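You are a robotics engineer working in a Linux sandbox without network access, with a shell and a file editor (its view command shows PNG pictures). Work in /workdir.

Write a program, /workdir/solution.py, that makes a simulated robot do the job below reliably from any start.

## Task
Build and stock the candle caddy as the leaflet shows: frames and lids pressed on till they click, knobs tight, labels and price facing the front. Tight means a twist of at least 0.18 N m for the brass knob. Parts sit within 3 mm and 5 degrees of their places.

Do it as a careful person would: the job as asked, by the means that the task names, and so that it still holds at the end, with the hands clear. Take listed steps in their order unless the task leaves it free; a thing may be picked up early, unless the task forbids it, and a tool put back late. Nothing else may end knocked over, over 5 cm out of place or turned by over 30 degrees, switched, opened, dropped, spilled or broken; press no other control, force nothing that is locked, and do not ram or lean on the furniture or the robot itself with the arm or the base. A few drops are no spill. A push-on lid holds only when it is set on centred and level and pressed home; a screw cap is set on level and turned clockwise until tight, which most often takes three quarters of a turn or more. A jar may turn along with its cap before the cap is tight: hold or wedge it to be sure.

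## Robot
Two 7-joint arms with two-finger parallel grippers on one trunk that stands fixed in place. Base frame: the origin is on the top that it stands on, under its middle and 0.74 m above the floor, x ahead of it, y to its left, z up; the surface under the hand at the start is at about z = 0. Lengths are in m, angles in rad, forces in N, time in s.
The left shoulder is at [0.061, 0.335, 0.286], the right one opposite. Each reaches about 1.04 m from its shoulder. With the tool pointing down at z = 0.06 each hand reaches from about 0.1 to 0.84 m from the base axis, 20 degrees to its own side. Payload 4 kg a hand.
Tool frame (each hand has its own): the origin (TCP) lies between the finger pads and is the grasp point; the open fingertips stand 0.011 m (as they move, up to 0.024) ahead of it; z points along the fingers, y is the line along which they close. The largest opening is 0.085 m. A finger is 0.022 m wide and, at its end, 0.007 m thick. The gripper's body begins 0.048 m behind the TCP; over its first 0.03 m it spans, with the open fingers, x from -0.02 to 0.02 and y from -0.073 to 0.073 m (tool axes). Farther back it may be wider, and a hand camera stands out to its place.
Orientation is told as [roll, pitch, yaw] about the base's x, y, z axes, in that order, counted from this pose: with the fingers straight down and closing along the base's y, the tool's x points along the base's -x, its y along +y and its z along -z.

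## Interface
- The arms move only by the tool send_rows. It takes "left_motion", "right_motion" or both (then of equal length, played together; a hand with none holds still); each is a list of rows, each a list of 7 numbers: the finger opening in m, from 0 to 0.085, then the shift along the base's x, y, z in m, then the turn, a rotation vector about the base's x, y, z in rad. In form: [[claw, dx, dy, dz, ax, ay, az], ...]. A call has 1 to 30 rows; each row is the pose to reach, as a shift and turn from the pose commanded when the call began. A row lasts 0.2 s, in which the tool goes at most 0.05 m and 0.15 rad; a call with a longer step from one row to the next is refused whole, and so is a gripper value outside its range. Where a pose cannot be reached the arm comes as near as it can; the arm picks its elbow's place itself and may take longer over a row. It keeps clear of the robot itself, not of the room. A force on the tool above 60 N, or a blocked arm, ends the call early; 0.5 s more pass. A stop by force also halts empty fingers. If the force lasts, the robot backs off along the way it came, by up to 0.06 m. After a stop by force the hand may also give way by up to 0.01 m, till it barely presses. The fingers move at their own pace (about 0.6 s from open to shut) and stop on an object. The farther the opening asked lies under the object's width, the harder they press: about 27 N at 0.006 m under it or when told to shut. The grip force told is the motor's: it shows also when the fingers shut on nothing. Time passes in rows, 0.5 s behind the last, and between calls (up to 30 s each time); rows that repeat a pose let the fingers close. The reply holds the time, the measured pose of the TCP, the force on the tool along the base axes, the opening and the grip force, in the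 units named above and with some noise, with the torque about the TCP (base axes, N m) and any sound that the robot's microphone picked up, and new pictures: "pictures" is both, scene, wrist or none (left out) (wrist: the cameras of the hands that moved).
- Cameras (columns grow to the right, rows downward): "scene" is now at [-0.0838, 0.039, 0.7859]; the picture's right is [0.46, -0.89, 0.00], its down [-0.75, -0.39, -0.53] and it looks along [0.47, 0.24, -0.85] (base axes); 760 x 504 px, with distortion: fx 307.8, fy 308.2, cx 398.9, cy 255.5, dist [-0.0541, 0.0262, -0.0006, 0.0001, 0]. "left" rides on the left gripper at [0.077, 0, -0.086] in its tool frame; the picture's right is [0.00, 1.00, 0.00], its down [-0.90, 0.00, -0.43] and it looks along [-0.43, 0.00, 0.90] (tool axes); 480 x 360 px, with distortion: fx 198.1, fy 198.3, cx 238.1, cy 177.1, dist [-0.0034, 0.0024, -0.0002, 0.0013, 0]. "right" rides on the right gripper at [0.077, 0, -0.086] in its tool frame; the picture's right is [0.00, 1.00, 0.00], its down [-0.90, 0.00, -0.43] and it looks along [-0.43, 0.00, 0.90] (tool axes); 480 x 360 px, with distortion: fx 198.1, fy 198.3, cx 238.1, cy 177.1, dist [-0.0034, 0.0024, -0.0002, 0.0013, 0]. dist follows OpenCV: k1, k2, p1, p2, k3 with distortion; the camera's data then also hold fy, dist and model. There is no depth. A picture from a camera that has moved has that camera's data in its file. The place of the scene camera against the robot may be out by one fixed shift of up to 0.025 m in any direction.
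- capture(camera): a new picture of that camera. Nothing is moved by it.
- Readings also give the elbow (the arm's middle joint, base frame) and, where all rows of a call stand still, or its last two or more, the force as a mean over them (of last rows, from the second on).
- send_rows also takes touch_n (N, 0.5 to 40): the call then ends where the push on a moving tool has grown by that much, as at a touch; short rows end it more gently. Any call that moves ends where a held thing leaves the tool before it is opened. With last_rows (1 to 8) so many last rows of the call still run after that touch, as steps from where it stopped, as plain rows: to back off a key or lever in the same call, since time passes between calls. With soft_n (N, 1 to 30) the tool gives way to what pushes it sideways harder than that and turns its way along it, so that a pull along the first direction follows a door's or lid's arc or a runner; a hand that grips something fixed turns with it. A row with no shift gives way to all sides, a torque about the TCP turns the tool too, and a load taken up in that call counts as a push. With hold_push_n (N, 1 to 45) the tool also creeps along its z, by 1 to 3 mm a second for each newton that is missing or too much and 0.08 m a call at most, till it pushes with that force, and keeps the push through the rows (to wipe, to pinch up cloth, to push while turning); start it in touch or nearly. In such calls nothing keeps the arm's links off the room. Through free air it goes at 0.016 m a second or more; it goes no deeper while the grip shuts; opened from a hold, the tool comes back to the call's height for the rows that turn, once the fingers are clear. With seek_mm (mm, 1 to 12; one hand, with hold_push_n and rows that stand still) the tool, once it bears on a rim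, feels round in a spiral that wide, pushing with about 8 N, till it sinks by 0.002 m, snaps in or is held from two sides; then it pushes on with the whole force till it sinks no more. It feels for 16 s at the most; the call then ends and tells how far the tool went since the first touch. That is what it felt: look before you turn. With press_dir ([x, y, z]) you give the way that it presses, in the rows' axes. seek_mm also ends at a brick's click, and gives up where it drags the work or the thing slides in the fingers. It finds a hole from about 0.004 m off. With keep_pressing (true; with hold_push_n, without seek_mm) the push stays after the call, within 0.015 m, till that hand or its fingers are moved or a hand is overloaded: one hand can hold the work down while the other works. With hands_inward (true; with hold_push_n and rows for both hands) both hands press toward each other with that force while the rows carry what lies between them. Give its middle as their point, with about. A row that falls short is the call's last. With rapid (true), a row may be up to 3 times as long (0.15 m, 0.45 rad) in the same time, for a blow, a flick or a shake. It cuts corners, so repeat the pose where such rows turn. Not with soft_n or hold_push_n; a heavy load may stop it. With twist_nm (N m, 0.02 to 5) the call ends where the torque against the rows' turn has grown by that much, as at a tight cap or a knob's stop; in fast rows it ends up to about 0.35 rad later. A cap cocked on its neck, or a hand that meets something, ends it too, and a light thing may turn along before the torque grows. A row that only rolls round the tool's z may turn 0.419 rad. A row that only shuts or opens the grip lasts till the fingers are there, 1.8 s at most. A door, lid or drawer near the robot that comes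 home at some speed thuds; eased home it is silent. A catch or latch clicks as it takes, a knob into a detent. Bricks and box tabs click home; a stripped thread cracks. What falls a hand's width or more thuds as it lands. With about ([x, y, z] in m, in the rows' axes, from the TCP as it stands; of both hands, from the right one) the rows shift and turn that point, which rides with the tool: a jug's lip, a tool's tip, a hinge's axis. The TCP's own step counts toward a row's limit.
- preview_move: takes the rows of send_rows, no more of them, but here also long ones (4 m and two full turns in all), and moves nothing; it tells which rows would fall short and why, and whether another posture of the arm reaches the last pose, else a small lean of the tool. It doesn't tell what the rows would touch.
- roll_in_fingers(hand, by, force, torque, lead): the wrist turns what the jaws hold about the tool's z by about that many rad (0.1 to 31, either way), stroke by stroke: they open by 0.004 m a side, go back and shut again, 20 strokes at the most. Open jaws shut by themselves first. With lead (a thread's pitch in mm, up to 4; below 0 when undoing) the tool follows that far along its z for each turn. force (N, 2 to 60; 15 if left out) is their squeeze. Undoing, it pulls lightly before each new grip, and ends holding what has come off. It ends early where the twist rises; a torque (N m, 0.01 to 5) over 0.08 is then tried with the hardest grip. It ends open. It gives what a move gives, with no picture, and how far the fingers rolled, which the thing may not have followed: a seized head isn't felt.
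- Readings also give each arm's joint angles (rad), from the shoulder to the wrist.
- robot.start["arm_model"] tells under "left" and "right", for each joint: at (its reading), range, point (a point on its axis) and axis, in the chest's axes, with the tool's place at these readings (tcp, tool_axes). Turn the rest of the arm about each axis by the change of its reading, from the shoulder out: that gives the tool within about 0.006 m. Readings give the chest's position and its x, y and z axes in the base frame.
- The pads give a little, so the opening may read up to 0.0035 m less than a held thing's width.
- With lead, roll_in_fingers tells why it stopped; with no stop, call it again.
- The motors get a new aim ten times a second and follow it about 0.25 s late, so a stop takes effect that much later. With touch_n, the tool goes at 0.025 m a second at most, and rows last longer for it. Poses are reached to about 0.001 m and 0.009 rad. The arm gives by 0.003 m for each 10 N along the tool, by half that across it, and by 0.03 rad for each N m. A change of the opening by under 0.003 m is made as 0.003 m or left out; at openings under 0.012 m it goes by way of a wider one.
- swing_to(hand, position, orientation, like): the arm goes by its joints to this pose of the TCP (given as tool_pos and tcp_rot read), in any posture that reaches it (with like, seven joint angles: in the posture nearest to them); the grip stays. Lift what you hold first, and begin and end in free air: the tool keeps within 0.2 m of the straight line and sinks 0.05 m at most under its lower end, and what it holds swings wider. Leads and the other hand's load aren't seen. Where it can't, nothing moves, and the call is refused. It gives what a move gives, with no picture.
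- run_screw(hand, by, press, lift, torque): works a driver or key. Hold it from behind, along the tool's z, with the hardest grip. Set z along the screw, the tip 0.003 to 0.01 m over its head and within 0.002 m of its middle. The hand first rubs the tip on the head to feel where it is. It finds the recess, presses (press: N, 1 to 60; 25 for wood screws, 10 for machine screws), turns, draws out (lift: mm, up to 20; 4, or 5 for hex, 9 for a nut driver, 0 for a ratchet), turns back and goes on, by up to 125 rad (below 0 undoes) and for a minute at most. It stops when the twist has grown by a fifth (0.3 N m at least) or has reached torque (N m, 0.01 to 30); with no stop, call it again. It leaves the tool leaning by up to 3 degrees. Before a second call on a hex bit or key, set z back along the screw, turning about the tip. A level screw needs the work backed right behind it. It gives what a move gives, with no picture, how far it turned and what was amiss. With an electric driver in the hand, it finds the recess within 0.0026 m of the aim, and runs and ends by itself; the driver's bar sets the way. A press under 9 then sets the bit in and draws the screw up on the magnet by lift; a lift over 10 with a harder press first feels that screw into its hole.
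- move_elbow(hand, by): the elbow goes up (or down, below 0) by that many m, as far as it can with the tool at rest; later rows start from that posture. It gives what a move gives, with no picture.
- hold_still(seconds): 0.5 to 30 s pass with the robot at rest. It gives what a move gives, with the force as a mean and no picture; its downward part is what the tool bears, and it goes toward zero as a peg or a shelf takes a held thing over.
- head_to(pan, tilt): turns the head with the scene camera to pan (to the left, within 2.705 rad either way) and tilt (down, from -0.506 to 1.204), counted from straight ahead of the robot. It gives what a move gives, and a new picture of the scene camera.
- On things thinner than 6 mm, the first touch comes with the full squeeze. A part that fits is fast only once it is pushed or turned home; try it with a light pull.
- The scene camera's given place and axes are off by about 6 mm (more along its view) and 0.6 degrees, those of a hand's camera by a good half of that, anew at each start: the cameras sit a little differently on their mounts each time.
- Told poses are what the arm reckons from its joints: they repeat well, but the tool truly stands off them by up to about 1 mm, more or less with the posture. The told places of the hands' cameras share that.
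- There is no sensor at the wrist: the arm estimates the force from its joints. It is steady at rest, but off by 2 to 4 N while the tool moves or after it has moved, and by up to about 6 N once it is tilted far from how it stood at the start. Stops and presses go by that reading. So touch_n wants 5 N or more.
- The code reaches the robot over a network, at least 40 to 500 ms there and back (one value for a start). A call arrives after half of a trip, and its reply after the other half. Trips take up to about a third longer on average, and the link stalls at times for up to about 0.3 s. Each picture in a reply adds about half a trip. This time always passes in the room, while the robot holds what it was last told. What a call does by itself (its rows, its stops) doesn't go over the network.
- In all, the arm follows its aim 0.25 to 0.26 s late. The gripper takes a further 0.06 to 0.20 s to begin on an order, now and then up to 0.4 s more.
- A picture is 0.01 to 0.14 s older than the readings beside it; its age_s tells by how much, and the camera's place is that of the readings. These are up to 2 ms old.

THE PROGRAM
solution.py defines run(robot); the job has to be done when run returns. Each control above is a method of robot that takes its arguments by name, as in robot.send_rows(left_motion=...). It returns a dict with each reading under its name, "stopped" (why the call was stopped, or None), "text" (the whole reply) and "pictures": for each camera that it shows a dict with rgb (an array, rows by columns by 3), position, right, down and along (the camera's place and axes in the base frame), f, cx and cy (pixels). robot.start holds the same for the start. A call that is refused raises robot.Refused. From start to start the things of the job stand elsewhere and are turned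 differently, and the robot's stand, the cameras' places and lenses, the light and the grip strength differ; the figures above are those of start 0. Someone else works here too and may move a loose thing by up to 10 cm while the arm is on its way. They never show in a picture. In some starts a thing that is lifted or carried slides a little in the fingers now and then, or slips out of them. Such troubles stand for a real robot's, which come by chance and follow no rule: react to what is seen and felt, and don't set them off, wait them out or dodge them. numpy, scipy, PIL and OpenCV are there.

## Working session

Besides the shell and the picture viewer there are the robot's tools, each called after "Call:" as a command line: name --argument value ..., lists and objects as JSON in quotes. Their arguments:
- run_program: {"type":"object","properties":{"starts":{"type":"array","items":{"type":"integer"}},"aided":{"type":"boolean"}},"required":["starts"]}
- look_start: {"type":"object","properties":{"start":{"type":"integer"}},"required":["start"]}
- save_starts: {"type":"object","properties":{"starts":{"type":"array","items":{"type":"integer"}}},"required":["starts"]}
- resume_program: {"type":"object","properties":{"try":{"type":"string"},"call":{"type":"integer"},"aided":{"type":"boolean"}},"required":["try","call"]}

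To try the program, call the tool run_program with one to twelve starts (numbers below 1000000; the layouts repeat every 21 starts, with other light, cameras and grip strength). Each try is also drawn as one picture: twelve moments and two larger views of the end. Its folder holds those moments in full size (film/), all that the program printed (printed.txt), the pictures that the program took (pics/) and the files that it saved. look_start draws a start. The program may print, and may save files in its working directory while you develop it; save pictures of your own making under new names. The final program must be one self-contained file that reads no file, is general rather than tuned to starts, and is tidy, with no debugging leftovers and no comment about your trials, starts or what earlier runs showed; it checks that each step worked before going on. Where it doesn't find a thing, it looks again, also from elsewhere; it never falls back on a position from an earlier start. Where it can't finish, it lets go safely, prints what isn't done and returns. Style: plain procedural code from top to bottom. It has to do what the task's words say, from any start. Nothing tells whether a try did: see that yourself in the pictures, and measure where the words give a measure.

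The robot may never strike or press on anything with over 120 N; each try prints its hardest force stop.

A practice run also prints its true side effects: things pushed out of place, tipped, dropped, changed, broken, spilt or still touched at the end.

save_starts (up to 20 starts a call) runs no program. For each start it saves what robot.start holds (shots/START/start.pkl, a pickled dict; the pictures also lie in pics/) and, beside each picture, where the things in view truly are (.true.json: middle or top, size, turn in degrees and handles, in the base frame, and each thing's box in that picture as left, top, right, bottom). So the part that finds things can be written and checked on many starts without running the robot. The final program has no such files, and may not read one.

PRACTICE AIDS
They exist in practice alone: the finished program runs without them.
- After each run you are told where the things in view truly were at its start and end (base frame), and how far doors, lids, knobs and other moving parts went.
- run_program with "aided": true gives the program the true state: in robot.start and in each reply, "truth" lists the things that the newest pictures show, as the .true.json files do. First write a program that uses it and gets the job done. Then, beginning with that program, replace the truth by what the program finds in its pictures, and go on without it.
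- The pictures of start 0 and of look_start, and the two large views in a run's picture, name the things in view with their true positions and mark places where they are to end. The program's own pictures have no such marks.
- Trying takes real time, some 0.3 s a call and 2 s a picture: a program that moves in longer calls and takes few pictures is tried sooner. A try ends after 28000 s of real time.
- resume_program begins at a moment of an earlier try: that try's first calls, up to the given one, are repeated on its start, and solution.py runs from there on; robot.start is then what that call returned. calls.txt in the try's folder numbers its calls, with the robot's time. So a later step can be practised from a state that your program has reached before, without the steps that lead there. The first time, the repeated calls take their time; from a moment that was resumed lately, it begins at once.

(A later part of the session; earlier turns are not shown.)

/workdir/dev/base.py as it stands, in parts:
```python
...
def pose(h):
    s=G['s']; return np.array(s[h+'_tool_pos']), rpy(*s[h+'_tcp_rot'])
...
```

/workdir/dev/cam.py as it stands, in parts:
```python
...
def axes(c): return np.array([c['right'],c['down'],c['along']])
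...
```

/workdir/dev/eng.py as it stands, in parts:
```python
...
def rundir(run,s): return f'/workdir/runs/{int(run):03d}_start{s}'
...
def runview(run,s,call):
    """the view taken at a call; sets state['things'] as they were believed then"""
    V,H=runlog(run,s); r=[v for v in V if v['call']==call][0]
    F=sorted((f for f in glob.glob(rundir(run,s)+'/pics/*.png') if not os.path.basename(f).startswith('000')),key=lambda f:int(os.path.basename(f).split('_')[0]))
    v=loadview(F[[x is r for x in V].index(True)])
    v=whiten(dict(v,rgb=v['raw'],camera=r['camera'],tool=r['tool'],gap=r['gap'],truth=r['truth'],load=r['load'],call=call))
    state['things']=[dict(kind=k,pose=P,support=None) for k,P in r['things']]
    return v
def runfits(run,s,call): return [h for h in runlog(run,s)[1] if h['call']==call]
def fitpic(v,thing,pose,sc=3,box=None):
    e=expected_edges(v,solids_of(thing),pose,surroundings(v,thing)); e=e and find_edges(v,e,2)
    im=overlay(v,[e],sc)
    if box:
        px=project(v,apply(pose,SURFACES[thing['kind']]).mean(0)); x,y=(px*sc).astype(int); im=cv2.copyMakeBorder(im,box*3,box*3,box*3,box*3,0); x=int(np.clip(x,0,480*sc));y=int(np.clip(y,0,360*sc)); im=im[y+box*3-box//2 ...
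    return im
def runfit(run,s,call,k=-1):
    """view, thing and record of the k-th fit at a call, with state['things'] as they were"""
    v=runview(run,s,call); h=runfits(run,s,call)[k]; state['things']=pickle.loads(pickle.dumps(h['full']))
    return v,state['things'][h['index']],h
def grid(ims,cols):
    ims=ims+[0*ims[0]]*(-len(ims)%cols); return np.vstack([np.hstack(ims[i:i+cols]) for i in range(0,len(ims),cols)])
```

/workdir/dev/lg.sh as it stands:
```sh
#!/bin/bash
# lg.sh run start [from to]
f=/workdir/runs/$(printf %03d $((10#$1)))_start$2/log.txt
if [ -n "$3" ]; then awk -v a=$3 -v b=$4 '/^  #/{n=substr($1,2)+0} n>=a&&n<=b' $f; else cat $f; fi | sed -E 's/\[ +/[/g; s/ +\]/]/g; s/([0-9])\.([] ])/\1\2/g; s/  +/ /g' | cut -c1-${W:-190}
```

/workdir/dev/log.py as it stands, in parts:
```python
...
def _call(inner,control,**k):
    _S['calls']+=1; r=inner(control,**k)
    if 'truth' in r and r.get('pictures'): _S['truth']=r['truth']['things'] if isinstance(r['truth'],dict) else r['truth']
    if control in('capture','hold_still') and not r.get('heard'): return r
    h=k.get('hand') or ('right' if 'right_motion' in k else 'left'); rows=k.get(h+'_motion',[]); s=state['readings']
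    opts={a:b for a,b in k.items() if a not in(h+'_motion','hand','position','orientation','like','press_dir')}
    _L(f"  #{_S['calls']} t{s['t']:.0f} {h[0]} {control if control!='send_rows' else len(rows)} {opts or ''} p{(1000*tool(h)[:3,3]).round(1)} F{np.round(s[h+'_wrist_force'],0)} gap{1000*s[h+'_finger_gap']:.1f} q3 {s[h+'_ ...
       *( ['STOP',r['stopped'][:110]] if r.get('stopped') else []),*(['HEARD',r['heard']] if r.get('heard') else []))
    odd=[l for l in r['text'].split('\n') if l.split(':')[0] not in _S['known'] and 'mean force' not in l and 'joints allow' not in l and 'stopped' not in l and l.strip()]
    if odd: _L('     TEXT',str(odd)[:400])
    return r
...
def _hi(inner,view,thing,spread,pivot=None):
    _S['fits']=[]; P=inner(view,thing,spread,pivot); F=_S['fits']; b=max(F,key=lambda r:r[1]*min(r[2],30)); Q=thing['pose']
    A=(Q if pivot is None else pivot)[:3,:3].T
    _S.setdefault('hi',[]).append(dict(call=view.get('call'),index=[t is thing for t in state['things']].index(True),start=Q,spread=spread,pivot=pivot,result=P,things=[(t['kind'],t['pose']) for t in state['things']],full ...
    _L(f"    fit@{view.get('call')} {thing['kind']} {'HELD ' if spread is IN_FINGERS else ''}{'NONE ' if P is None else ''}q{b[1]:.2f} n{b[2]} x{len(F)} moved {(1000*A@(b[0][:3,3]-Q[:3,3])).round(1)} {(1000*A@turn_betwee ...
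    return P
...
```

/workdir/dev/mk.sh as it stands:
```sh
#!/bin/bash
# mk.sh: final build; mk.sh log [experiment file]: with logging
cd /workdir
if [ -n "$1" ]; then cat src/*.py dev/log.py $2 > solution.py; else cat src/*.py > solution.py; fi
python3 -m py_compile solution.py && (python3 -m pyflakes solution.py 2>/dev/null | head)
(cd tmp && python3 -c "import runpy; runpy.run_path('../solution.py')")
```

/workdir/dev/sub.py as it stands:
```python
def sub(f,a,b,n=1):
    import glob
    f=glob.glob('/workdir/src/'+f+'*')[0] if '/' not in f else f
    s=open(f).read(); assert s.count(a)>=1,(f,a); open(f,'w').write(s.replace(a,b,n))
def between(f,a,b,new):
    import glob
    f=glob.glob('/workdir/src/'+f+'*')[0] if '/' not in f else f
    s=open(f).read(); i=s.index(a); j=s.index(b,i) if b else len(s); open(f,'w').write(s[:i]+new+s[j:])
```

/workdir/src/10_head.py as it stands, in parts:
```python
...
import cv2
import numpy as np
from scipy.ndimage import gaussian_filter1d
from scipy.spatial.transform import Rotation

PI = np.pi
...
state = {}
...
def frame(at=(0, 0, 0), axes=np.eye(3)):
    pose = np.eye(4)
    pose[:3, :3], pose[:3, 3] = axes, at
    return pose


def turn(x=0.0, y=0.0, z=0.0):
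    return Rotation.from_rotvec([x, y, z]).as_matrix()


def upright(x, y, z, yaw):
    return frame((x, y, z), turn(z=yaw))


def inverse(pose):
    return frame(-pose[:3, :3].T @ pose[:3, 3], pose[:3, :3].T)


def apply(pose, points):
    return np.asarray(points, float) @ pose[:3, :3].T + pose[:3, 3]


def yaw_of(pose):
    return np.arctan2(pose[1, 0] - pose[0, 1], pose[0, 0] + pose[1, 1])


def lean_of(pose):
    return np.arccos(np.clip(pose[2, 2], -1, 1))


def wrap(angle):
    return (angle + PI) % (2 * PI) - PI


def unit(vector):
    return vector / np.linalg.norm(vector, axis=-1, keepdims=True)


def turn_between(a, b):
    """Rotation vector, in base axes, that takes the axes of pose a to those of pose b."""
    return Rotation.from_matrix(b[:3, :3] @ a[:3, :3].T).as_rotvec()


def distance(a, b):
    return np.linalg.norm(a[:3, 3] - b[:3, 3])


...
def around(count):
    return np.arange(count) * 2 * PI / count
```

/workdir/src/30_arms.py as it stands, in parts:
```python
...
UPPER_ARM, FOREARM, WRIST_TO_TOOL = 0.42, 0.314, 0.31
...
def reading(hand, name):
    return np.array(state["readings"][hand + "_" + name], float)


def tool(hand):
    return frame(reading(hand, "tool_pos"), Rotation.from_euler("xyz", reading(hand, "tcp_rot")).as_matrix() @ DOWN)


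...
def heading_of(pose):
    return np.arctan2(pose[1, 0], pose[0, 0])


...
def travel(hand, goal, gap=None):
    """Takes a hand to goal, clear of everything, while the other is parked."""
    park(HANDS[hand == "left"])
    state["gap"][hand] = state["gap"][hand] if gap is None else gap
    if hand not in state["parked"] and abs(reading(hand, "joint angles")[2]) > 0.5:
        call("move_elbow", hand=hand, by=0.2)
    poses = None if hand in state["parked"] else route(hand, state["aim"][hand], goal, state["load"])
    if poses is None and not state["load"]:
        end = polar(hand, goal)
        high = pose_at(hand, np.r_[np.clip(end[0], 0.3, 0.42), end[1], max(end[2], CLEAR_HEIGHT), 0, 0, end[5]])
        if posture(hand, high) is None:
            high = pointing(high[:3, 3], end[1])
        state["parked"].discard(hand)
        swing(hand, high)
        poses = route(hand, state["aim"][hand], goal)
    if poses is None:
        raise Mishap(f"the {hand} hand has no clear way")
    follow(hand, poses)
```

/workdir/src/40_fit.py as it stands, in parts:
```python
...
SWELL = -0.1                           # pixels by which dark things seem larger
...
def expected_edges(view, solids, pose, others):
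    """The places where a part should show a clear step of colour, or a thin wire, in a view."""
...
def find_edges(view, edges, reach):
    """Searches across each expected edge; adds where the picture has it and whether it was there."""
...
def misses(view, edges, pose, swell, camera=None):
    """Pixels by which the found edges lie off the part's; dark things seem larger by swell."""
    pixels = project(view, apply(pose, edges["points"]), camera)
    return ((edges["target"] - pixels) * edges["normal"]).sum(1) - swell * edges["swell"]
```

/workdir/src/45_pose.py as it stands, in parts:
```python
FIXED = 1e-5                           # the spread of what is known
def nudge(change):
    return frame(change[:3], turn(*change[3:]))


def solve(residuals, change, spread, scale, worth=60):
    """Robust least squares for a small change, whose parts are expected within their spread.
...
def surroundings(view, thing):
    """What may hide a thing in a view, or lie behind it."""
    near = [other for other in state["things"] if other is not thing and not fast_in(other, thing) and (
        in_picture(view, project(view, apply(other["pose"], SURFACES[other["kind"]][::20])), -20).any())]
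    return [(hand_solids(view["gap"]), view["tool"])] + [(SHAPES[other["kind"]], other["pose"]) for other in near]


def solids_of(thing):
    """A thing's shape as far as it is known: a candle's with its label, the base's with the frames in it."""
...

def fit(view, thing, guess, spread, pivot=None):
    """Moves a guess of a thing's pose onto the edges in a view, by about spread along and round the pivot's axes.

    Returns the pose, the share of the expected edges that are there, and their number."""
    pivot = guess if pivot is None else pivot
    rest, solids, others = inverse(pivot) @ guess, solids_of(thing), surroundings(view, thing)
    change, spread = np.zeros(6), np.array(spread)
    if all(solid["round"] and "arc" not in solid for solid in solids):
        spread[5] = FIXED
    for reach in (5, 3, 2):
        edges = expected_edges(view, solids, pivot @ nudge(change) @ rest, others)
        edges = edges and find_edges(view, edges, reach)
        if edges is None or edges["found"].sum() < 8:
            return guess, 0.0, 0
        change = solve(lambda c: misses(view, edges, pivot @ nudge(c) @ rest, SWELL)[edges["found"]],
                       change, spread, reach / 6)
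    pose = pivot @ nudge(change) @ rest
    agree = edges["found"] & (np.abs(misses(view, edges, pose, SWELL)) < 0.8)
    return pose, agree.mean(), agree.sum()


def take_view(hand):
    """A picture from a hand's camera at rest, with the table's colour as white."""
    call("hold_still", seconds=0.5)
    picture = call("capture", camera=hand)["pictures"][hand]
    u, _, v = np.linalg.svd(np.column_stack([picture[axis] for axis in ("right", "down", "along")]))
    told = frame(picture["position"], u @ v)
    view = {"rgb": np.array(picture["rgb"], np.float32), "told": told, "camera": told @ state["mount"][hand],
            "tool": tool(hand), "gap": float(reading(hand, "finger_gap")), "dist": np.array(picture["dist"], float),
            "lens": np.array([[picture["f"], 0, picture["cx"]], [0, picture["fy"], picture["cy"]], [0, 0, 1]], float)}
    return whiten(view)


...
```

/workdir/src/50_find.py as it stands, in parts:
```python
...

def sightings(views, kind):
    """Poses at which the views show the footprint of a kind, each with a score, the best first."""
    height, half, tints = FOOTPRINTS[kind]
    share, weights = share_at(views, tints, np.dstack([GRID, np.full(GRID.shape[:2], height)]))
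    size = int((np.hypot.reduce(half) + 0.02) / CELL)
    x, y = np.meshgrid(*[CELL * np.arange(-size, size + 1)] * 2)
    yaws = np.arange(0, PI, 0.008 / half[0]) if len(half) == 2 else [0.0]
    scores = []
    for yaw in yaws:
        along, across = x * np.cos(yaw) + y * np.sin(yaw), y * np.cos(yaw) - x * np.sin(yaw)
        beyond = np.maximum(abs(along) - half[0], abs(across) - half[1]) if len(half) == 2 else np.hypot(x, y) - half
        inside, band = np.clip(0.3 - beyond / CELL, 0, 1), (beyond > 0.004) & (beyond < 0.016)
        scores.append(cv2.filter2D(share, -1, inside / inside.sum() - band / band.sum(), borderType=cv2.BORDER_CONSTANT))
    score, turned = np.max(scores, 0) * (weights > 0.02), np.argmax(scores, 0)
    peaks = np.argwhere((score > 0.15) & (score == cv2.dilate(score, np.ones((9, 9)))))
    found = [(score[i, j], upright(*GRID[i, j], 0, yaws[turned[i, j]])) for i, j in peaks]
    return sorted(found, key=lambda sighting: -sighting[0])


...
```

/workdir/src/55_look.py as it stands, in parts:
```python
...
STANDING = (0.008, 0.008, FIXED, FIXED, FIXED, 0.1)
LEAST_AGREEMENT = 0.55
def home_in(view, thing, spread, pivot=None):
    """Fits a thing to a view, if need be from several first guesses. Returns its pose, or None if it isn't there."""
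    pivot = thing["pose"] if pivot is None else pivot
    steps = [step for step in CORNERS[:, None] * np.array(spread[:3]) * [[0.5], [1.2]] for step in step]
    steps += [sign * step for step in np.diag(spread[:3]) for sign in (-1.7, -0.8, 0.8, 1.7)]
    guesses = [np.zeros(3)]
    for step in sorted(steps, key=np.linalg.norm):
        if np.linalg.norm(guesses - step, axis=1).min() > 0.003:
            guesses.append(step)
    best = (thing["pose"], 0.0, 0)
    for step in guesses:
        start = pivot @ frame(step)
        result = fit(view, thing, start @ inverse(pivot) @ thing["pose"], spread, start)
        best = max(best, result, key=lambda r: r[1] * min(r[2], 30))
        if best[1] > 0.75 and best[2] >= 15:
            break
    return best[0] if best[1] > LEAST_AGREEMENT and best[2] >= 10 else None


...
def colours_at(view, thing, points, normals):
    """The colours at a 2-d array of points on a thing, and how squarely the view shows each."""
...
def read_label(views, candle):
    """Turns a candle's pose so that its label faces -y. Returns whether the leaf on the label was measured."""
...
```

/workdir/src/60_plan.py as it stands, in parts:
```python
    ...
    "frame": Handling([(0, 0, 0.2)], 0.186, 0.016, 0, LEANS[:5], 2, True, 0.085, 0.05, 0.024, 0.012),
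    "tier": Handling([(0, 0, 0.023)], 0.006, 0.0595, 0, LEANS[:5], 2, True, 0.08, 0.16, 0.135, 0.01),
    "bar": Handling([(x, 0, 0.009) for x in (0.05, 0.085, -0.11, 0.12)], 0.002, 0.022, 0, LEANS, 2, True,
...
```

```bash
cd /workdir && dev/lg.sh 24 0 | grep -v "^ #.* l 1 p\|plan \|elbow\|out of reach" | awk '/== install/{c++} c>=6' | cut -c1-165 | head -120
```

```text
== install bar call 439 t667 real 414 cpu 12
 - look_ahead
 #440 t671 l 20 p[362.6 167.1 322.1] F[-0 -0 -2] gap85.2 q3 -0.31 q7 0.75
 fit@442 base q1.00 n204 x1 moved [0.4 -0.2 -0] [-0 -0 -1] at [366.5 225.9 -0] ERR -0.5 0.4 -0.0 yaw 0.1 tilt 0
 - fetch
 #443 t676 l 12 p[172.5 166.7 107.1] F[0 -1 -0] gap38.4 q3 -0.44 q7 0.01
 fit@445 bar q1.00 n249 x1 moved [-1.6 -3.1 0] [-0 0 -19] at [179 222.2 0] ERR -1.0 0.2 0.0 yaw 0.1 tilt 0
 #446 t681 l 5 {'touch_n': 6} p[174.7 165.1 27.6] F[1 -1 -2] gap38.4 q3 -0.31 q7 -0.17
 fit@449 bar q0.81 n184 x1 moved [0.6 0.1 -0] [-0 -0 -0] at [178.9 222.8 -0] ERR -0.1 0.8 -0.0 yaw 0.0 tilt 0
 #450 t685 l 5 p[174.5 164.2 108.1] F[1 1 -3] gap22.0 q3 -0.44 q7 0.02
 - set_down
 #451 t688 l 12 p[363.4 167.2 321.3] F[0 0 -2] gap22.0 q3 -0.35 q7 0.74
 fit@453 bar HELD q0.76 n171 x1 moved [-0.5 0 0.1] [2 -4 -1] at [366.4 226.6 294.1] ERR -0.6 0.6 0.1 yaw 0.2 tilt 0
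 #454 t691 l 3 {'touch_n': 6} p[363.4 167 293.7] F[1 -1 -2] gap22.0 q3 -0.35 q7 0.71
 #455 t693 l 3 {'touch_n': 6} p[362.6 166.8 261.4] F[1 -0 -1] gap22.0 q3 -0.31 q7 0.68 STOP stopped in row 3 (left hand): the force on the tool changed by as much as
 - let_go
 #457 t696 l 5 p[363.6 166.8 342] F[0 -0 -2] gap38.0 q3 -0.32 q7 0.77
 - inspect
 fit@459 bar q0.98 n167 x1 moved [-1 0.5 1.3] [-2 12 3] at [365.9 225 235.8] ERR -1.1 -0.0 1.8 yaw 0.3 tilt 0
== install knob call 459 t697 real 436 cpu 13
 - fetch
 #460 t702 l 18 p[564.3 468.3 97.8] F[-0 0 -0] gap41.2 q3 0.04 q7 0.70
 fit@462 knob q1.00 n22 x1 moved [2.8 3.9 -0] [0 0 -0] at [542.8 551.9 -0] ERR -1.2 -0.1 -0.0 yaw 0.0 tilt 0
 fit@462 knob q0.94 n44 x5 moved [5.8 2.9 -0] [0 0 0] at [569.8 470.9 -0] ERR -1.2 -0.1 -0.0 yaw 0.0 tilt 0
 #463 t706 l 5 {'touch_n': 6} p[570.1 470.6 27.3] F[0 -1 -1] gap41.2 q3 0.03 q7 0.70
 fit@466 knob q0.97 n33 x1 moved [-0.4 0 -0] [0 0 0] at [569.4 470.9 -0] ERR -1.6 0.9 -0.0 yaw 0.0 tilt 0
 #467 t710 l 4 p[570 470.5 97.7] F[0 -1 -1] gap13.2 q3 0.04 q7 0.69 STOP stopped in row 4 (left hand): the held thing left the tool; the commanded pose is now the me
!!! MISHAP ('the knob has slipped out',) call 467 follow < glide < rise < fetch < take_up < bring < install < persist
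 - search
 #468 t712 l 8 p[631 445.4 308.4] F[-0 -0 1] gap13.2 q3 0.04 q7 0.61
 fit@470 knob NONE q0.00 n0 x17 moved [0 0 0] [0 0 0] at [569.2 470.7 0] ERR -51.8 -46.3 3.0 yaw 0.0 tilt 90
 - fetch
 #471 t716 l 8 p[620.1 516 98.3] F[-1 -1 0] gap41.2 q3 0.03 q7 0.73
 fit@473 knob q1.00 n39 x1 moved [0 -0 -0] [0 0 0] at [542.8 551.9 -0] ERR -1.2 -0.1 -0.0 yaw 0.0 tilt 0
 fit@473 knob q0.69 n33 x17 moved [1 0.8 -0] [0 -0 0] at [621 516.8 -0] ERR 0.0 -0.2 3.0 yaw 0.0 tilt 90
 #474 t721 l 5 {'touch_n': 6} p[620.7 516.6 27.2] F[0 -1 -1] gap41.2 q3 0.02 q7 0.73
 fit@477 knob NONE q0.44 n20 x5 moved [1.4 3.4 -0] [-0 0 0] at [622.5 520.2 -0] ERR 1.5 4.2 3.0 yaw 0.0 tilt 90
 #479 t726 l 4 p[620.5 516.9 97.6] F[0 -1 -1] gap41.2 q3 0.02 q7 0.72
!!! MISHAP ('the fingers have missed the knob',) call 479 fetch < take_up < bring < install < persist
 - fetch
 #480 t727 l 4 p[621.4 516.8 97.5] F[-1 -0 -1] gap41.2 q3 0.12 q7 0.39
 fit@482 knob q1.00 n20 x1 moved [-0 0.3 -0] [0 0 -0] at [542.8 552.3 -0] ERR -1.2 0.3 -0.0 yaw 0.0 tilt 0
 fit@482 knob NONE q0.52 n25 x17 moved [-0.1 -1.5 -0] [0 0 -0] at [620.9 515.3 -0] ERR -0.1 -0.7 3.0 yaw 0.0 tilt 90
!!! MISHAP ('the knob is not where it was',) call 482 sight < fetch < take_up < bring < install < persist
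 - search
 #483 t731 l 9 p[594.2 517 314.7] F[-1 -0 -1] gap41.2 q3 0.11 q7 0.49
 fit@485 knob q0.88 n15 x1 moved [-1.9 -1 -0] [0 0 -0] at [619.1 515.8 -0] ERR -1.9 -0.2 3.0 yaw 0.0 tilt 90
 - fetch
 #486 t735 l 9 p[619.7 516.4 98.1] F[-0 0 0] gap41.2 q3 0.12 q7 0.39
 fit@488 knob q1.00 n20 x1 moved [0 0.1 -0] [0 0 -0] at [542.8 552.3 -0] ERR -1.2 0.3 -0.0 yaw 0.0 tilt 0
 fit@488 knob NONE q0.54 n26 x17 moved [1.8 -0.2 -0] [0 0 0] at [620.9 515.6 -0] ERR -0.1 -0.4 3.0 yaw 0.0 tilt 90
!!! MISHAP ('the knob is not where it was',) call 488 sight < fetch < take_up < bring < install < persist
 - search
 #489 t739 l 9 p[592 516 314.5] F[-2 0 -0] gap41.2 q3 0.09 q7 0.48
 fit@491 knob q0.88 n15 x9 moved [1.2 0.7 -0] [0 0 -0] at [620.3 516.5 -0] ERR -0.7 0.5 3.0 yaw 0.0 tilt 90
 - fetch
 #492 t744 l 17 p[620 516.3 97.6] F[1 -0 0] gap41.2 q3 0.35 q7 -0.65
 fit@494 knob q0.98 n44 x1 moved [-0 -0.8 -0] [-0 0 0] at [542.7 551.5 -0] ERR -1.3 -0.5 -0.0 yaw 0.0 tilt 0
 fit@494 knob q0.77 n37 x1 moved [-0.4 -0.4 -0] [-0 -0 0] at [619.9 516.1 -0] ERR -1.1 0.1 3.0 yaw 0.0 tilt 90
 #495 t749 l 5 {'touch_n': 6} p[620.1 516.6 27.3] F[-0 -0 -1] gap41.2 q3 0.32 q7 -0.63
 fit@498 knob q0.60 n18 x5 moved [-0.7 -0.6 -0] [0 -0 0] at [619.2 515.5 -0] ERR -1.8 -0.5 3.0 yaw 0.0 tilt 90
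 #499 t753 l 4 p[619.1 516.2 97.3] F[-0 0 -1] gap24.8 q3 0.35 q7 -0.65
 - set_down
 #500 t757 l 21 p[382.5 94.2 317.5] F[-1 0 -2] gap24.8 q3 0.22 q7 -1.69
 fit@503 knob HELD q0.79 n22 x2 moved [1.6 0.3 -0.9] [-1 33 -0] at [357.3 82.8 292] ERR 0.3 0.8 5.0 yaw 0.0 tilt 90
 fit@503 frame q1.00 n28 x1 moved [-0.8 0.9 -0] [0 0 2] at [355.9 82.2 12] ERR -1.1 1.2 -0.0 yaw 0.2 tilt 0
 #504 t761 l 3 {'touch_n': 6} p[356.6 83 292.9] F[-0 -1 -1] gap24.8 q3 0.20 q7 -1.72
 #505 t762 l 1 {'touch_n': 6} p[356.5 83 289.4] F[-0 0 0] gap24.8 q3 0.19 q7 -1.72 STOP stopped in row 1 (left hand): the force on the tool changed by as much as was
 #506 t763 l 2 p[356.1 83.2 317.9] F[-0 -0 -1] gap24.8 q3 0.19 q7 -1.73
 fit@508 knob HELD q0.71 n22 x5 moved [-0.4 0.2 -0.2] [-5 -20 -0] at [356 82.3 291.5] ERR 0.0 0.3 5.5 yaw 0.0 tilt 88
 fit@508 frame q0.97 n36 x1 moved [-0.2 -0.2 -0] [0 0 -0] at [355.7 82 12] ERR -1.3 1.0 -0.0 yaw 0.2 tilt 0
 #509 t766 l 3 {'touch_n': 6} p[355.6 81.9 292.6] F[-1 -1 -0] gap24.8 q3 0.19 q7 -1.74
 #510 t767 l 1 {'touch_n': 6} p[355.8 81.9 289.6] F[-1 -1 0] gap24.8 q3 0.18 q7 -1.74 STOP stopped in row 1 (left hand): the force on the tool changed by as much as 
 #511 t768 l 2 p[355.9 82.2 316.7] F[-0 -1 -2] gap24.8 q3 0.18 q7 -1.75
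 fit@513 knob HELD q0.67 n20 x5 moved [0.2 -0 -0.1] [1 1 0] at [355.6 82.2 291.3] ERR -0.4 0.2 5.3 yaw 0.0 tilt 89
 fit@513 frame q0.84 n27 x1 moved [0.3 0.1 0] [0 0 3] at [356 82 12] ERR -1.0 1.0 -0.0 yaw 0.4 tilt 0
 #514 t771 l 3 {'touch_n': 6} p[357.3 82.8 291.9] F[-0 0 -0] gap24.8 q3 0.18 q7 -1.75
 #515 t772 l 1 {'touch_n': 6} p[357.5 82.8 289.7] F[-0 1 1] gap24.8 q3 0.18 q7 -1.75 STOP stopped in row 1 (left hand): the force on the tool changed by as much as w
 #516 t773 l 2 p[357 83.1 317.2] F[0 -1 -1] gap24.8 q3 0.18 q7 -1.75
 fit@518 knob HELD q0.70 n19 x5 moved [0.4 0 -0.3] [-2 3 0] at [357 83.3 291] ERR 0.0 0.3 5.0 yaw 0.0 tilt 89
 fit@518 frame q0.81 n26 x1 moved [-0.1 0.1 0] [0 0 2] at [356 82.1 12] ERR -1.0 1.1 -0.0 yaw 0.5 tilt 0
 #519 t776 l 3 {'touch_n': 6} p[355.4 82.6 292.2] F[-0 -1 -1] gap24.8 q3 0.18 q7 -1.75
 #520 t777 l 1 {'touch_n': 6} p[355.4 82.6 289.7] F[-1 -1 0] gap24.8 q3 0.17 q7 -1.75 STOP stopped in row 1 (left hand): the force on the tool changed by as much as 
 #521 t778 l 2 p[355.3 82.9 317] F[-1 -1 -2] gap24.8 q3 0.17 q7 -1.75
 fit@523 knob HELD q0.81 n22 x1 moved [0 -0.1 -0.8] [-0 -12 -0] at [355.2 83.2 291.7] ERR 0.2 1.2 5.7 yaw 0.0 tilt 89
 fit@523 frame q1.00 n30 x1 moved [-0.2 -0.1 0] [0 0 1] at [355.8 82 12] ERR -1.2 1.0 -0.0 yaw 0.5 tilt 0
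 #524 t781 l 3 {'touch_n': 6} p[354.7 81 291.1] F[-1 -0 -1] gap24.8 q3 0.17 q7 -1.76
 #528 t785 l 1 {'touch_n': 6} p[355.3 81 289.6] F[-0 -1 0] gap24.8 q3 0.17 q7 -1.76 STOP stopped in row 1 (left hand): the force on the tool changed by as much as wa
 #529 t786 l 2 p[354.8 81.7 315.6] F[-0 -1 -2] gap24.8 q3 0.17 q7 -1.77
 fit@531 knob HELD q0.73 n22 x5 moved [-0.5 -0.1 0.3] [0 -30 -0] at [354.4 81.8 290.7] ERR -0.6 0.8 5.7 yaw 0.0 tilt 89
 fit@531 frame q0.87 n27 x1 moved [0.1 -0.2 0] [0 0 0] at [355.9 81.8 12] ERR -1.1 0.8 0.0 yaw 0.5 tilt 0
 #532 t789 l 3 {'touch_n': 6} p[355.6 80.5 291.4] F[0 -0 -0] gap24.8 q3 0.16 q7 -1.79
 #534 t790 l 1 {'touch_n': 6} p[356.4 79.7 289.4] F[0 -0 -0] gap24.8 q3 0.16 q7 -1.80 STOP stopped in row 1 (left hand): the force on the tool changed by as much as 
 #535 t791 l 2 p[356.3 79.8 316] F[0 -0 -1] gap24.8 q3 0.16 q7 -1.81
 fit@537 knob HELD q0.75 n21 x5 moved [0.3 -0.1 -0.5] [2 -8 0] at [356.5 81 291.2] ERR 0.5 1.0 6.2 yaw 0.0 tilt 91
 fit@537 frame q1.00 n24 x1 moved [0.1 0.1 0] [0 0 0] at [356 81.9 12] ERR -1.0 0.9 0.0 yaw 0.6 tilt 0
 #538 t794 l 3 {'touch_n': 6} p[357 81.8 290.9] F[-0 0 -1] gap24.8 q3 0.16 q7 -1.81
 #539 t795 l 1 {'touch_n': 6} p[357.3 81.7 289.7] F[-1 0 -0] gap24.8 q3 0.15 q7 -1.81 STOP stopped in row 1 (left hand): the force on the tool changed by as much as 
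 #540 t796 l 2 p[357 82 315.8] F[-1 1 -1] gap24.8 q3 0.15 q7 -1.81
 fit@542 knob HELD q0.74 n20 x5 moved [0.1 0.4 -0.3] [-4 -17 0] at [357.5 83.4 291.1] ERR 0.5 1.4 7.1 yaw 0.0 tilt 92
 fit@542 frame q1.00 n25 x1 moved [-0.2 -0.2 0.1] [0 0 0] at [355.8 81.8 12.1] ERR -1.2 0.8 0.1 yaw 0.6 tilt 0
 #543 t800 l 3 {'touch_n': 6} p[353.3 82 290.6] F[-1 1 -0] gap24.8 q3 0.15 q7 -1.82
 #545 t801 l 1 {'touch_n': 6} p[353.8 82 289.7] F[-1 1 0] gap24.8 q3 0.15 q7 -1.83 STOP stopped in row 1 (left hand): the force on the tool changed by as much as was
 #546 t802 l 2 p[354 82.1 315.2] F[-2 0 -2] gap24.8 q3 0.15 q7 -1.83
 fit@548 knob HELD q0.68 n15 x5 moved [0.3 -0.1 -0.5] [1 9 -0] at [354.7 84.1 291.1] ERR 0.7 2.1 7.1 yaw 0.0 tilt 93
 fit@548 frame q1.00 n20 x1 moved [-0 -0.1 0.3] [0 0 2] at [355.7 81.7 12.3] ERR -1.3 0.7 0.3 yaw 0.7 tilt 0
 #549 t805 l 3 {'touch_n': 6} p[352.9 78.7 290] F[-1 -1 -1] gap24.8 q3 0.14 q7 -1.83
 #552 t808 l 1 {'touch_n': 6} p[353.4 78.7 289.4] F[-1 -0 0] gap24.8 q3 0.14 q7 -1.83 STOP stopped in row 1 (left hand): the force on the tool changed by as much as 
 #553 t809 l 2 p[353.4 78.8 315.1] F[-1 -0 -2] gap24.8 q3 0.14 q7 -1.83
 fit@555 knob HELD q0.79 n22 x2 moved [-0.5 0 0.2] [-2 -28 -0] at [353.9 80 291] ERR -0.1 1.0 7.0 yaw 0.0 tilt 92
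 fit@555 frame NONE q0.78 n7 x5 moved [-1.5 -1.1 1.4] [0 0 1] at [354.2 80.6 13.7] ERR -2.8 -0.4 1.7 yaw 0.7 tilt 0
!!! MISHAP ('the frame is not where it was',) call 555 sight < set_down < bring < install < persist
 - search
 #556 t812 l 7 p[391.7 287.9 308.8] F[0 0 -1] gap24.8 q3 0.35 q7 -1.26
 fit@558 base q0.93 n89 x1 moved [0.2 0.7 -0] [0 -0 -0] at [365.9 226.2 -0] ERR -1.2 0.7 -0.0 yaw 0.1 tilt 0
 - set_down
 #559 t816 l 7 p[354.6 80.5 314.9] F[-0 0 -2] gap24.8 q3 0.10 q7 -1.86
 fit@561 knob HELD q0.62 n18 x5 moved [0.1 -0.3 -0] [5 -12 -0] at [355.1 82.7 290.9] ERR 0.1 1.7 7.9 yaw 0.0 tilt 94
 fit@561 frame NONE q0.00 n0 x5 moved [0 -0 0.7] [-0 -0 -0] at [355 81.9 13] ERR -2.0 0.9 1.0 yaw 0.7 tilt 0
!!! MISHAP ('the frame is not where it was',) call 561 sight < set_down < bring < install < persist
```

```bash
cd /workdir && python3 - <<'E'
exec(open('/workdir/dev/sub.py').read())
sub('10','''def inverse(pose):
    return frame(-pose[:3, :3].T @ pose[:3, 3], pose[:3, :3].T)


''','')
sub('10','import numpy as np\n','import numpy as np\nfrom numpy.linalg import inv as inverse\n')
E
cat > tmp/a.py <<'E'
exec(open('dev/eng.py').read())
ims=[]
for c,k in ((282,-1),(290,0)):
    v,t,h=runfit(24,0,c,k); ims.append(fitpic(v,t,h['result'],2)[:,240:720])
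top=np.hstack(ims); ims=[]
v,t,h=runfit(24,0,503,-1); im=fitpic(v,t,h['result'],4); ims.append(im[500:980,720:1200])
v,t,h=runfit(24,0,473,-1); ims.append(fitpic(v,t,h['result'],6,480))
cv2.imwrite('tmp/a.png',np.vstack([top,np.hstack(ims)]))
E
python3 tmp/a.py
```

```text
(no output)
```

View /workdir/tmp/a.png

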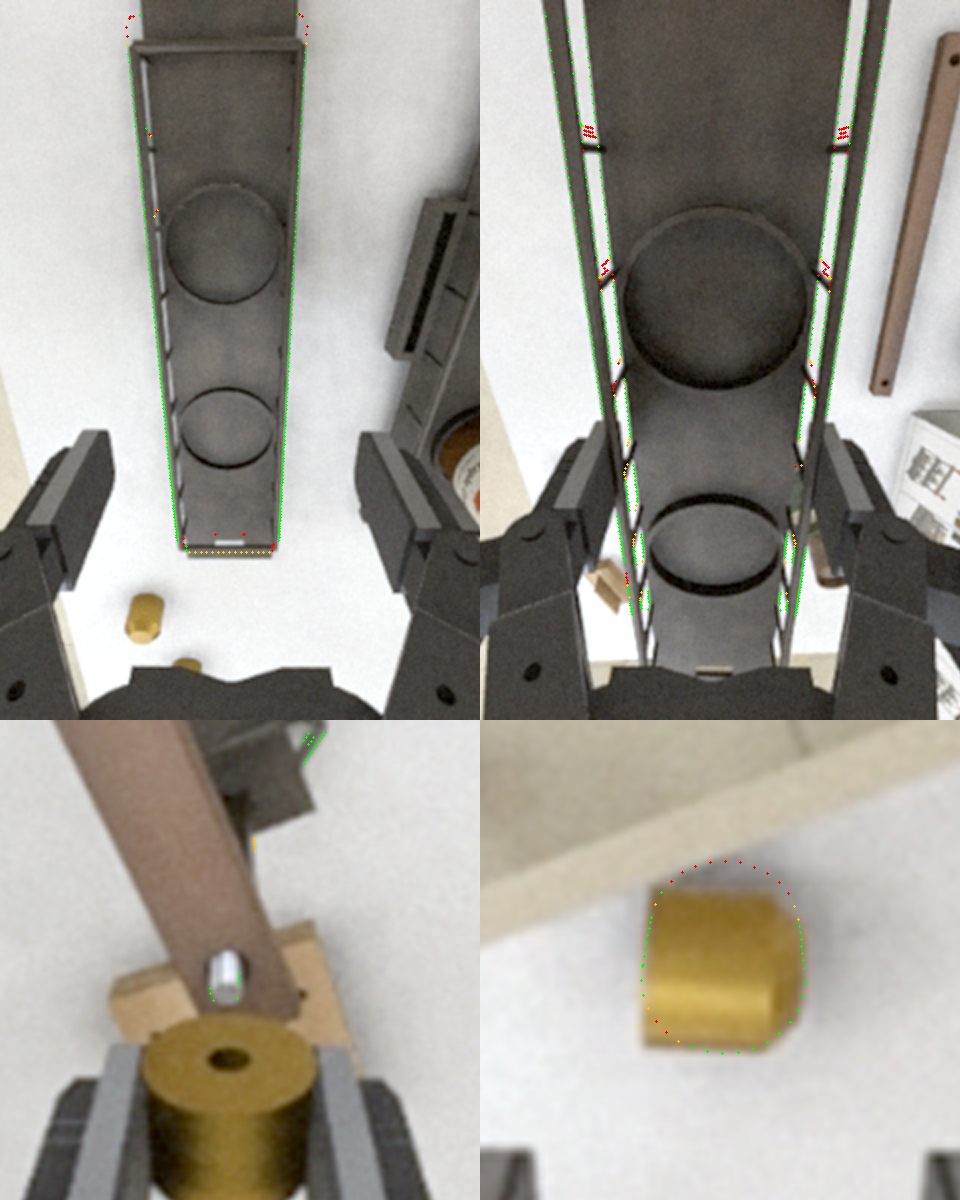

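```bash
cd /workdir && python3 - <<'E'
exec(open('/workdir/dev/sub.py').read())
between('45','def fit(','def take_view','''def fit(view, thing, spread, pivot, change):
    """Moves a thing's pose onto the edges in a view, by about spread along and round the pivot's axes.

    Begins at a guessed change. Returns the pose, the share of the expected edges that are there, and their number."""
    rest, solids, others = inverse(pivot) @ thing["pose"], solids_of(thing), surroundings(view, thing)
    spread = np.array(spread)
    if all(solid["round"] and "arc" not in solid for solid in solids) and lean_of(thing["pose"]) < 0.3:
        spread[5] = FIXED
    for reach in (5, 3, 2):
        edges = expected_edges(view, solids, pivot @ nudge(change) @ rest, others)
        edges = edges and find_edges(view, edges, reach)
        if edges is None or edges["found"].sum() < 8:
            return thing["pose"], 0.0, 0
        change = solve(lambda c: misses(view, edges, pivot @ nudge(c) @ rest, SWELL)[edges["found"]],
                       change, spread, reach / 6)
    pose = pivot @ nudge(change) @ rest
    agree = edges["found"] & (np.abs(misses(view, edges, pose, SWELL)) < 0.8)
    return pose, agree.mean(), agree.sum()


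''')
between('55','''    best = (thing["pose"], 0.0, 0)''','def sight','''    results = []
    for step in guesses:
        results.append(fit(view, thing, spread, pivot, np.r_[step, 0, 0, 0]))
        if results[-1][1] > 0.93 and results[-1][2] >= 15:
            break
    pose, agreement, count = max(results, key=lambda r: r[1] * min(r[2], 30) - 100 * distance(r[0], thing["pose"]))
    return pose if agreement > LEAST_AGREEMENT and count >= 10 else None


''')
sub('55','if np.linalg.norm(guesses - step, axis=1).min() > 0.003:','if np.linalg.norm(guesses - step, axis=1).min() > 0.0028:')
sub('60','2, True, 0.08, 0.16, 0.135','2, True, 0.13, 0.16, 0.135')
sub('30','''    if hand not in state["parked"] and abs(reading(hand, "joint angles")[2]) > 0.5:
''','''    wrist = apply(tool(hand), (0, 0, -WRIST_TO_TOOL)) - state["shoulder"][hand]
    aside = (reading(hand, "elbow") - state["shoulder"][hand]) @ unit(np.cross(wrist, (0, 0, 1)))
    if hand not in state["parked"] and abs(aside) > 0.13:
''')
sub('dev/log.py',"q3 {s[h+'_joint angles'][2]:.2f}","sw{1000*(np.array(s[h+'_elbow'])-state['shoulder'][h])@unit(np.cross(apply(tool(h),(0,0,-0.31))-state['shoulder'][h],(0,0,1))):.0f}")
sub('dev/log.py',"b=max(F,key=lambda r:r[1]*min(r[2],30)); Q=thing['pose']","Q=thing['pose']; b=max(F,key=lambda r:r[1]*min(r[2],30)-100*distance(r[0],Q))")
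sub('dev/log.py',"r['stopped'][:110]","r['stopped'].split('): ')[-1][:45]")
E
cat > tmp/lab.py <<'E'
exec(open('dev/eng.py').read())
import re,sys
def cases(runs):
    for run,s in runs:
        L=open(rundir(run,s)+'/log.txt').read().split('\n'); sec=None
        for l in L:
            if l.startswith(' -'): sec=l
            m=re.match(r'\s+front@(\d+) (\w+)',l)
            if m and sec==' - find_front' and 'yaw' in l:
                c=int(m[1]); v=runview(run,s,c); h=runfits(run,s,c)[-1]
                state['things']=[dict(kind=k,pose=P,support=None) for k,P in h['things']]; t=state['things'][h['index']]
                if 'candle' not in t['kind']: continue
                P=h['result']; T=min((x for x in v['truth'] if 'candle' in x['name'] and 'lid' not in x['name']),key=lambda x:np.hypot(*(np.array(x['centre'][:2])-P[:2,3])))
                t['pose']=upright(*P[:3,3],np.radians(T['yaw']))
                yield (run,s,c),v,t,state['things']
if __name__=='__main__':
    ims=[]
    for key,v,t,_ in cases([(21,0),(23,0),(24,0)]):
        a,z=np.meshgrid(np.linspace(-PI,PI,181),np.linspace(0.061,0.003,30))
        n=np.dstack([np.sin(a),-np.cos(a),0*a]); col,w=colours_at(v,t,0.0235*n+z[...,None]*(0,0,1),n)
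        im=(255*np.clip(col*(w>0)[...,None],0,1))[...,::-1].astype(np.uint8); ims.append(cv2.copyMakeBorder(cv2.resize(im,None,fx=2.5,fy=2),0,4,0,4,0))
    cv2.imwrite('tmp/a.png',grid(ims[:22],2))
E
python3 tmp/lab.py; cat > tmp/a.py <<'E'
exec(open('dev/eng.py').read())
v,t,h=runfit(24,0,282,-1); print(home_in(v,t,STANDING)[:3,3])
E
python3 tmp/a.py
```

```text
[ 0.5126  0.2594 -0.    ]
```

View /workdir/tmp/a.png

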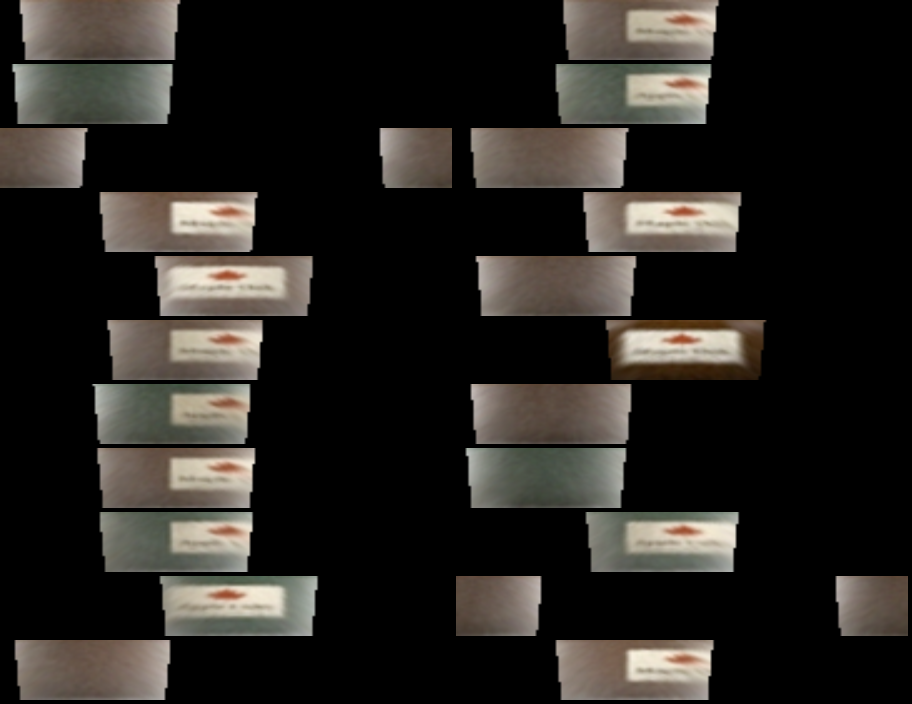

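```bash
cd /workdir && python3 - <<'E'
exec(open('/workdir/dev/sub.py').read())
between('55','def read_label','def read_price','''def read_label(views, candle):
    """Turns a candle's pose so that its label faces -y. Returns whether the leaf on the label was measured."""
    angles, heights = np.meshgrid(around(180), np.r_[0.013, 0.016, 0.057, 0.059, np.linspace(0.035, 0.049, 8)])
    normals = np.dstack([np.sin(angles), -np.cos(angles), np.zeros_like(angles)])
    paper = 0                          # above zero where the label's height is lighter than the glass over and under it
    for view in views:
        colours, weights = colours_at(view, candle, 0.0235 * normals + heights[..., None] * (0, 0, 1), normals)
        lighter = np.log(colours[4:, :, 0].mean(0) / colours[:4, :, 0].mean(0))
        paper = paper + np.clip((lighter - 0.13) / 0.08, -1, 1) * np.minimum(weights[2:].min(0), 0.1)
    off = np.abs(wrap(angles[0][:, None] - angles[0]))
    direction = angles[0, np.argmax((paper * (np.clip(8 * (0.82 - off), 0, 1) + 0.05 * np.cos(off))).sum(1))]
    redness, shown = np.log(colours[4:, :, 0] / colours[4:, :, 1]).mean(0), weights[2:].min(0) > 0
    measured = False
    for _ in range(3):
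        off = wrap(angles[0] - direction)
        leaf, flanks = np.abs(off) < 0.4, (np.abs(np.abs(off) - 0.53) < 0.13) & shown
        if not flanks.any() or not shown[np.abs(off) < 0.3].all() or np.median(paper[flanks]) <= 0:
            break
        excess = np.maximum(redness - np.median(redness[flanks]) - 0.04, 0) * leaf
        measured = excess.max() > 0.08
        if measured:
            direction += (excess * off).sum() / excess.sum()
    candle["pose"] = candle["pose"] @ frame(axes=turn(z=direction))
    return measured


''')
E
cat > tmp/a.py <<'E'
__name__='x'; exec(open('tmp/lab.py').read())
for key,v,t,_ in cases([(21,0),(23,0),(24,0)]):
    P=t['pose']; off=np.degrees(wrap(heading_of(v['tool'])-yaw_of(P)+PI/2)); r=read_label([v],t); print(f"{off:.0f}:{'T' if r else 'f'}{np.degrees(turn_between(P,t['pose'])[2]):.1f}",end='  ')
E
python3 tmp/a.py; dev/mk.sh log
```

```text
-98:f80.0  -31:T1.6  -104:f76.0  -37:T1.4  -174:f6.0  -106:f74.0  -39:T2.0  -17:T1.4  6:T0.9  -98:f80.0  -30:T0.9  2:T-0.1  -43:T0.8  -103:f78.0  -36:T0.6  -104:f74.0  -37:T0.8  -14:T0.8  10:T0.3  -174:f8.0  -107:f74.0  -39:T1.5  -62:f-2.0  -17:T1.0  
```

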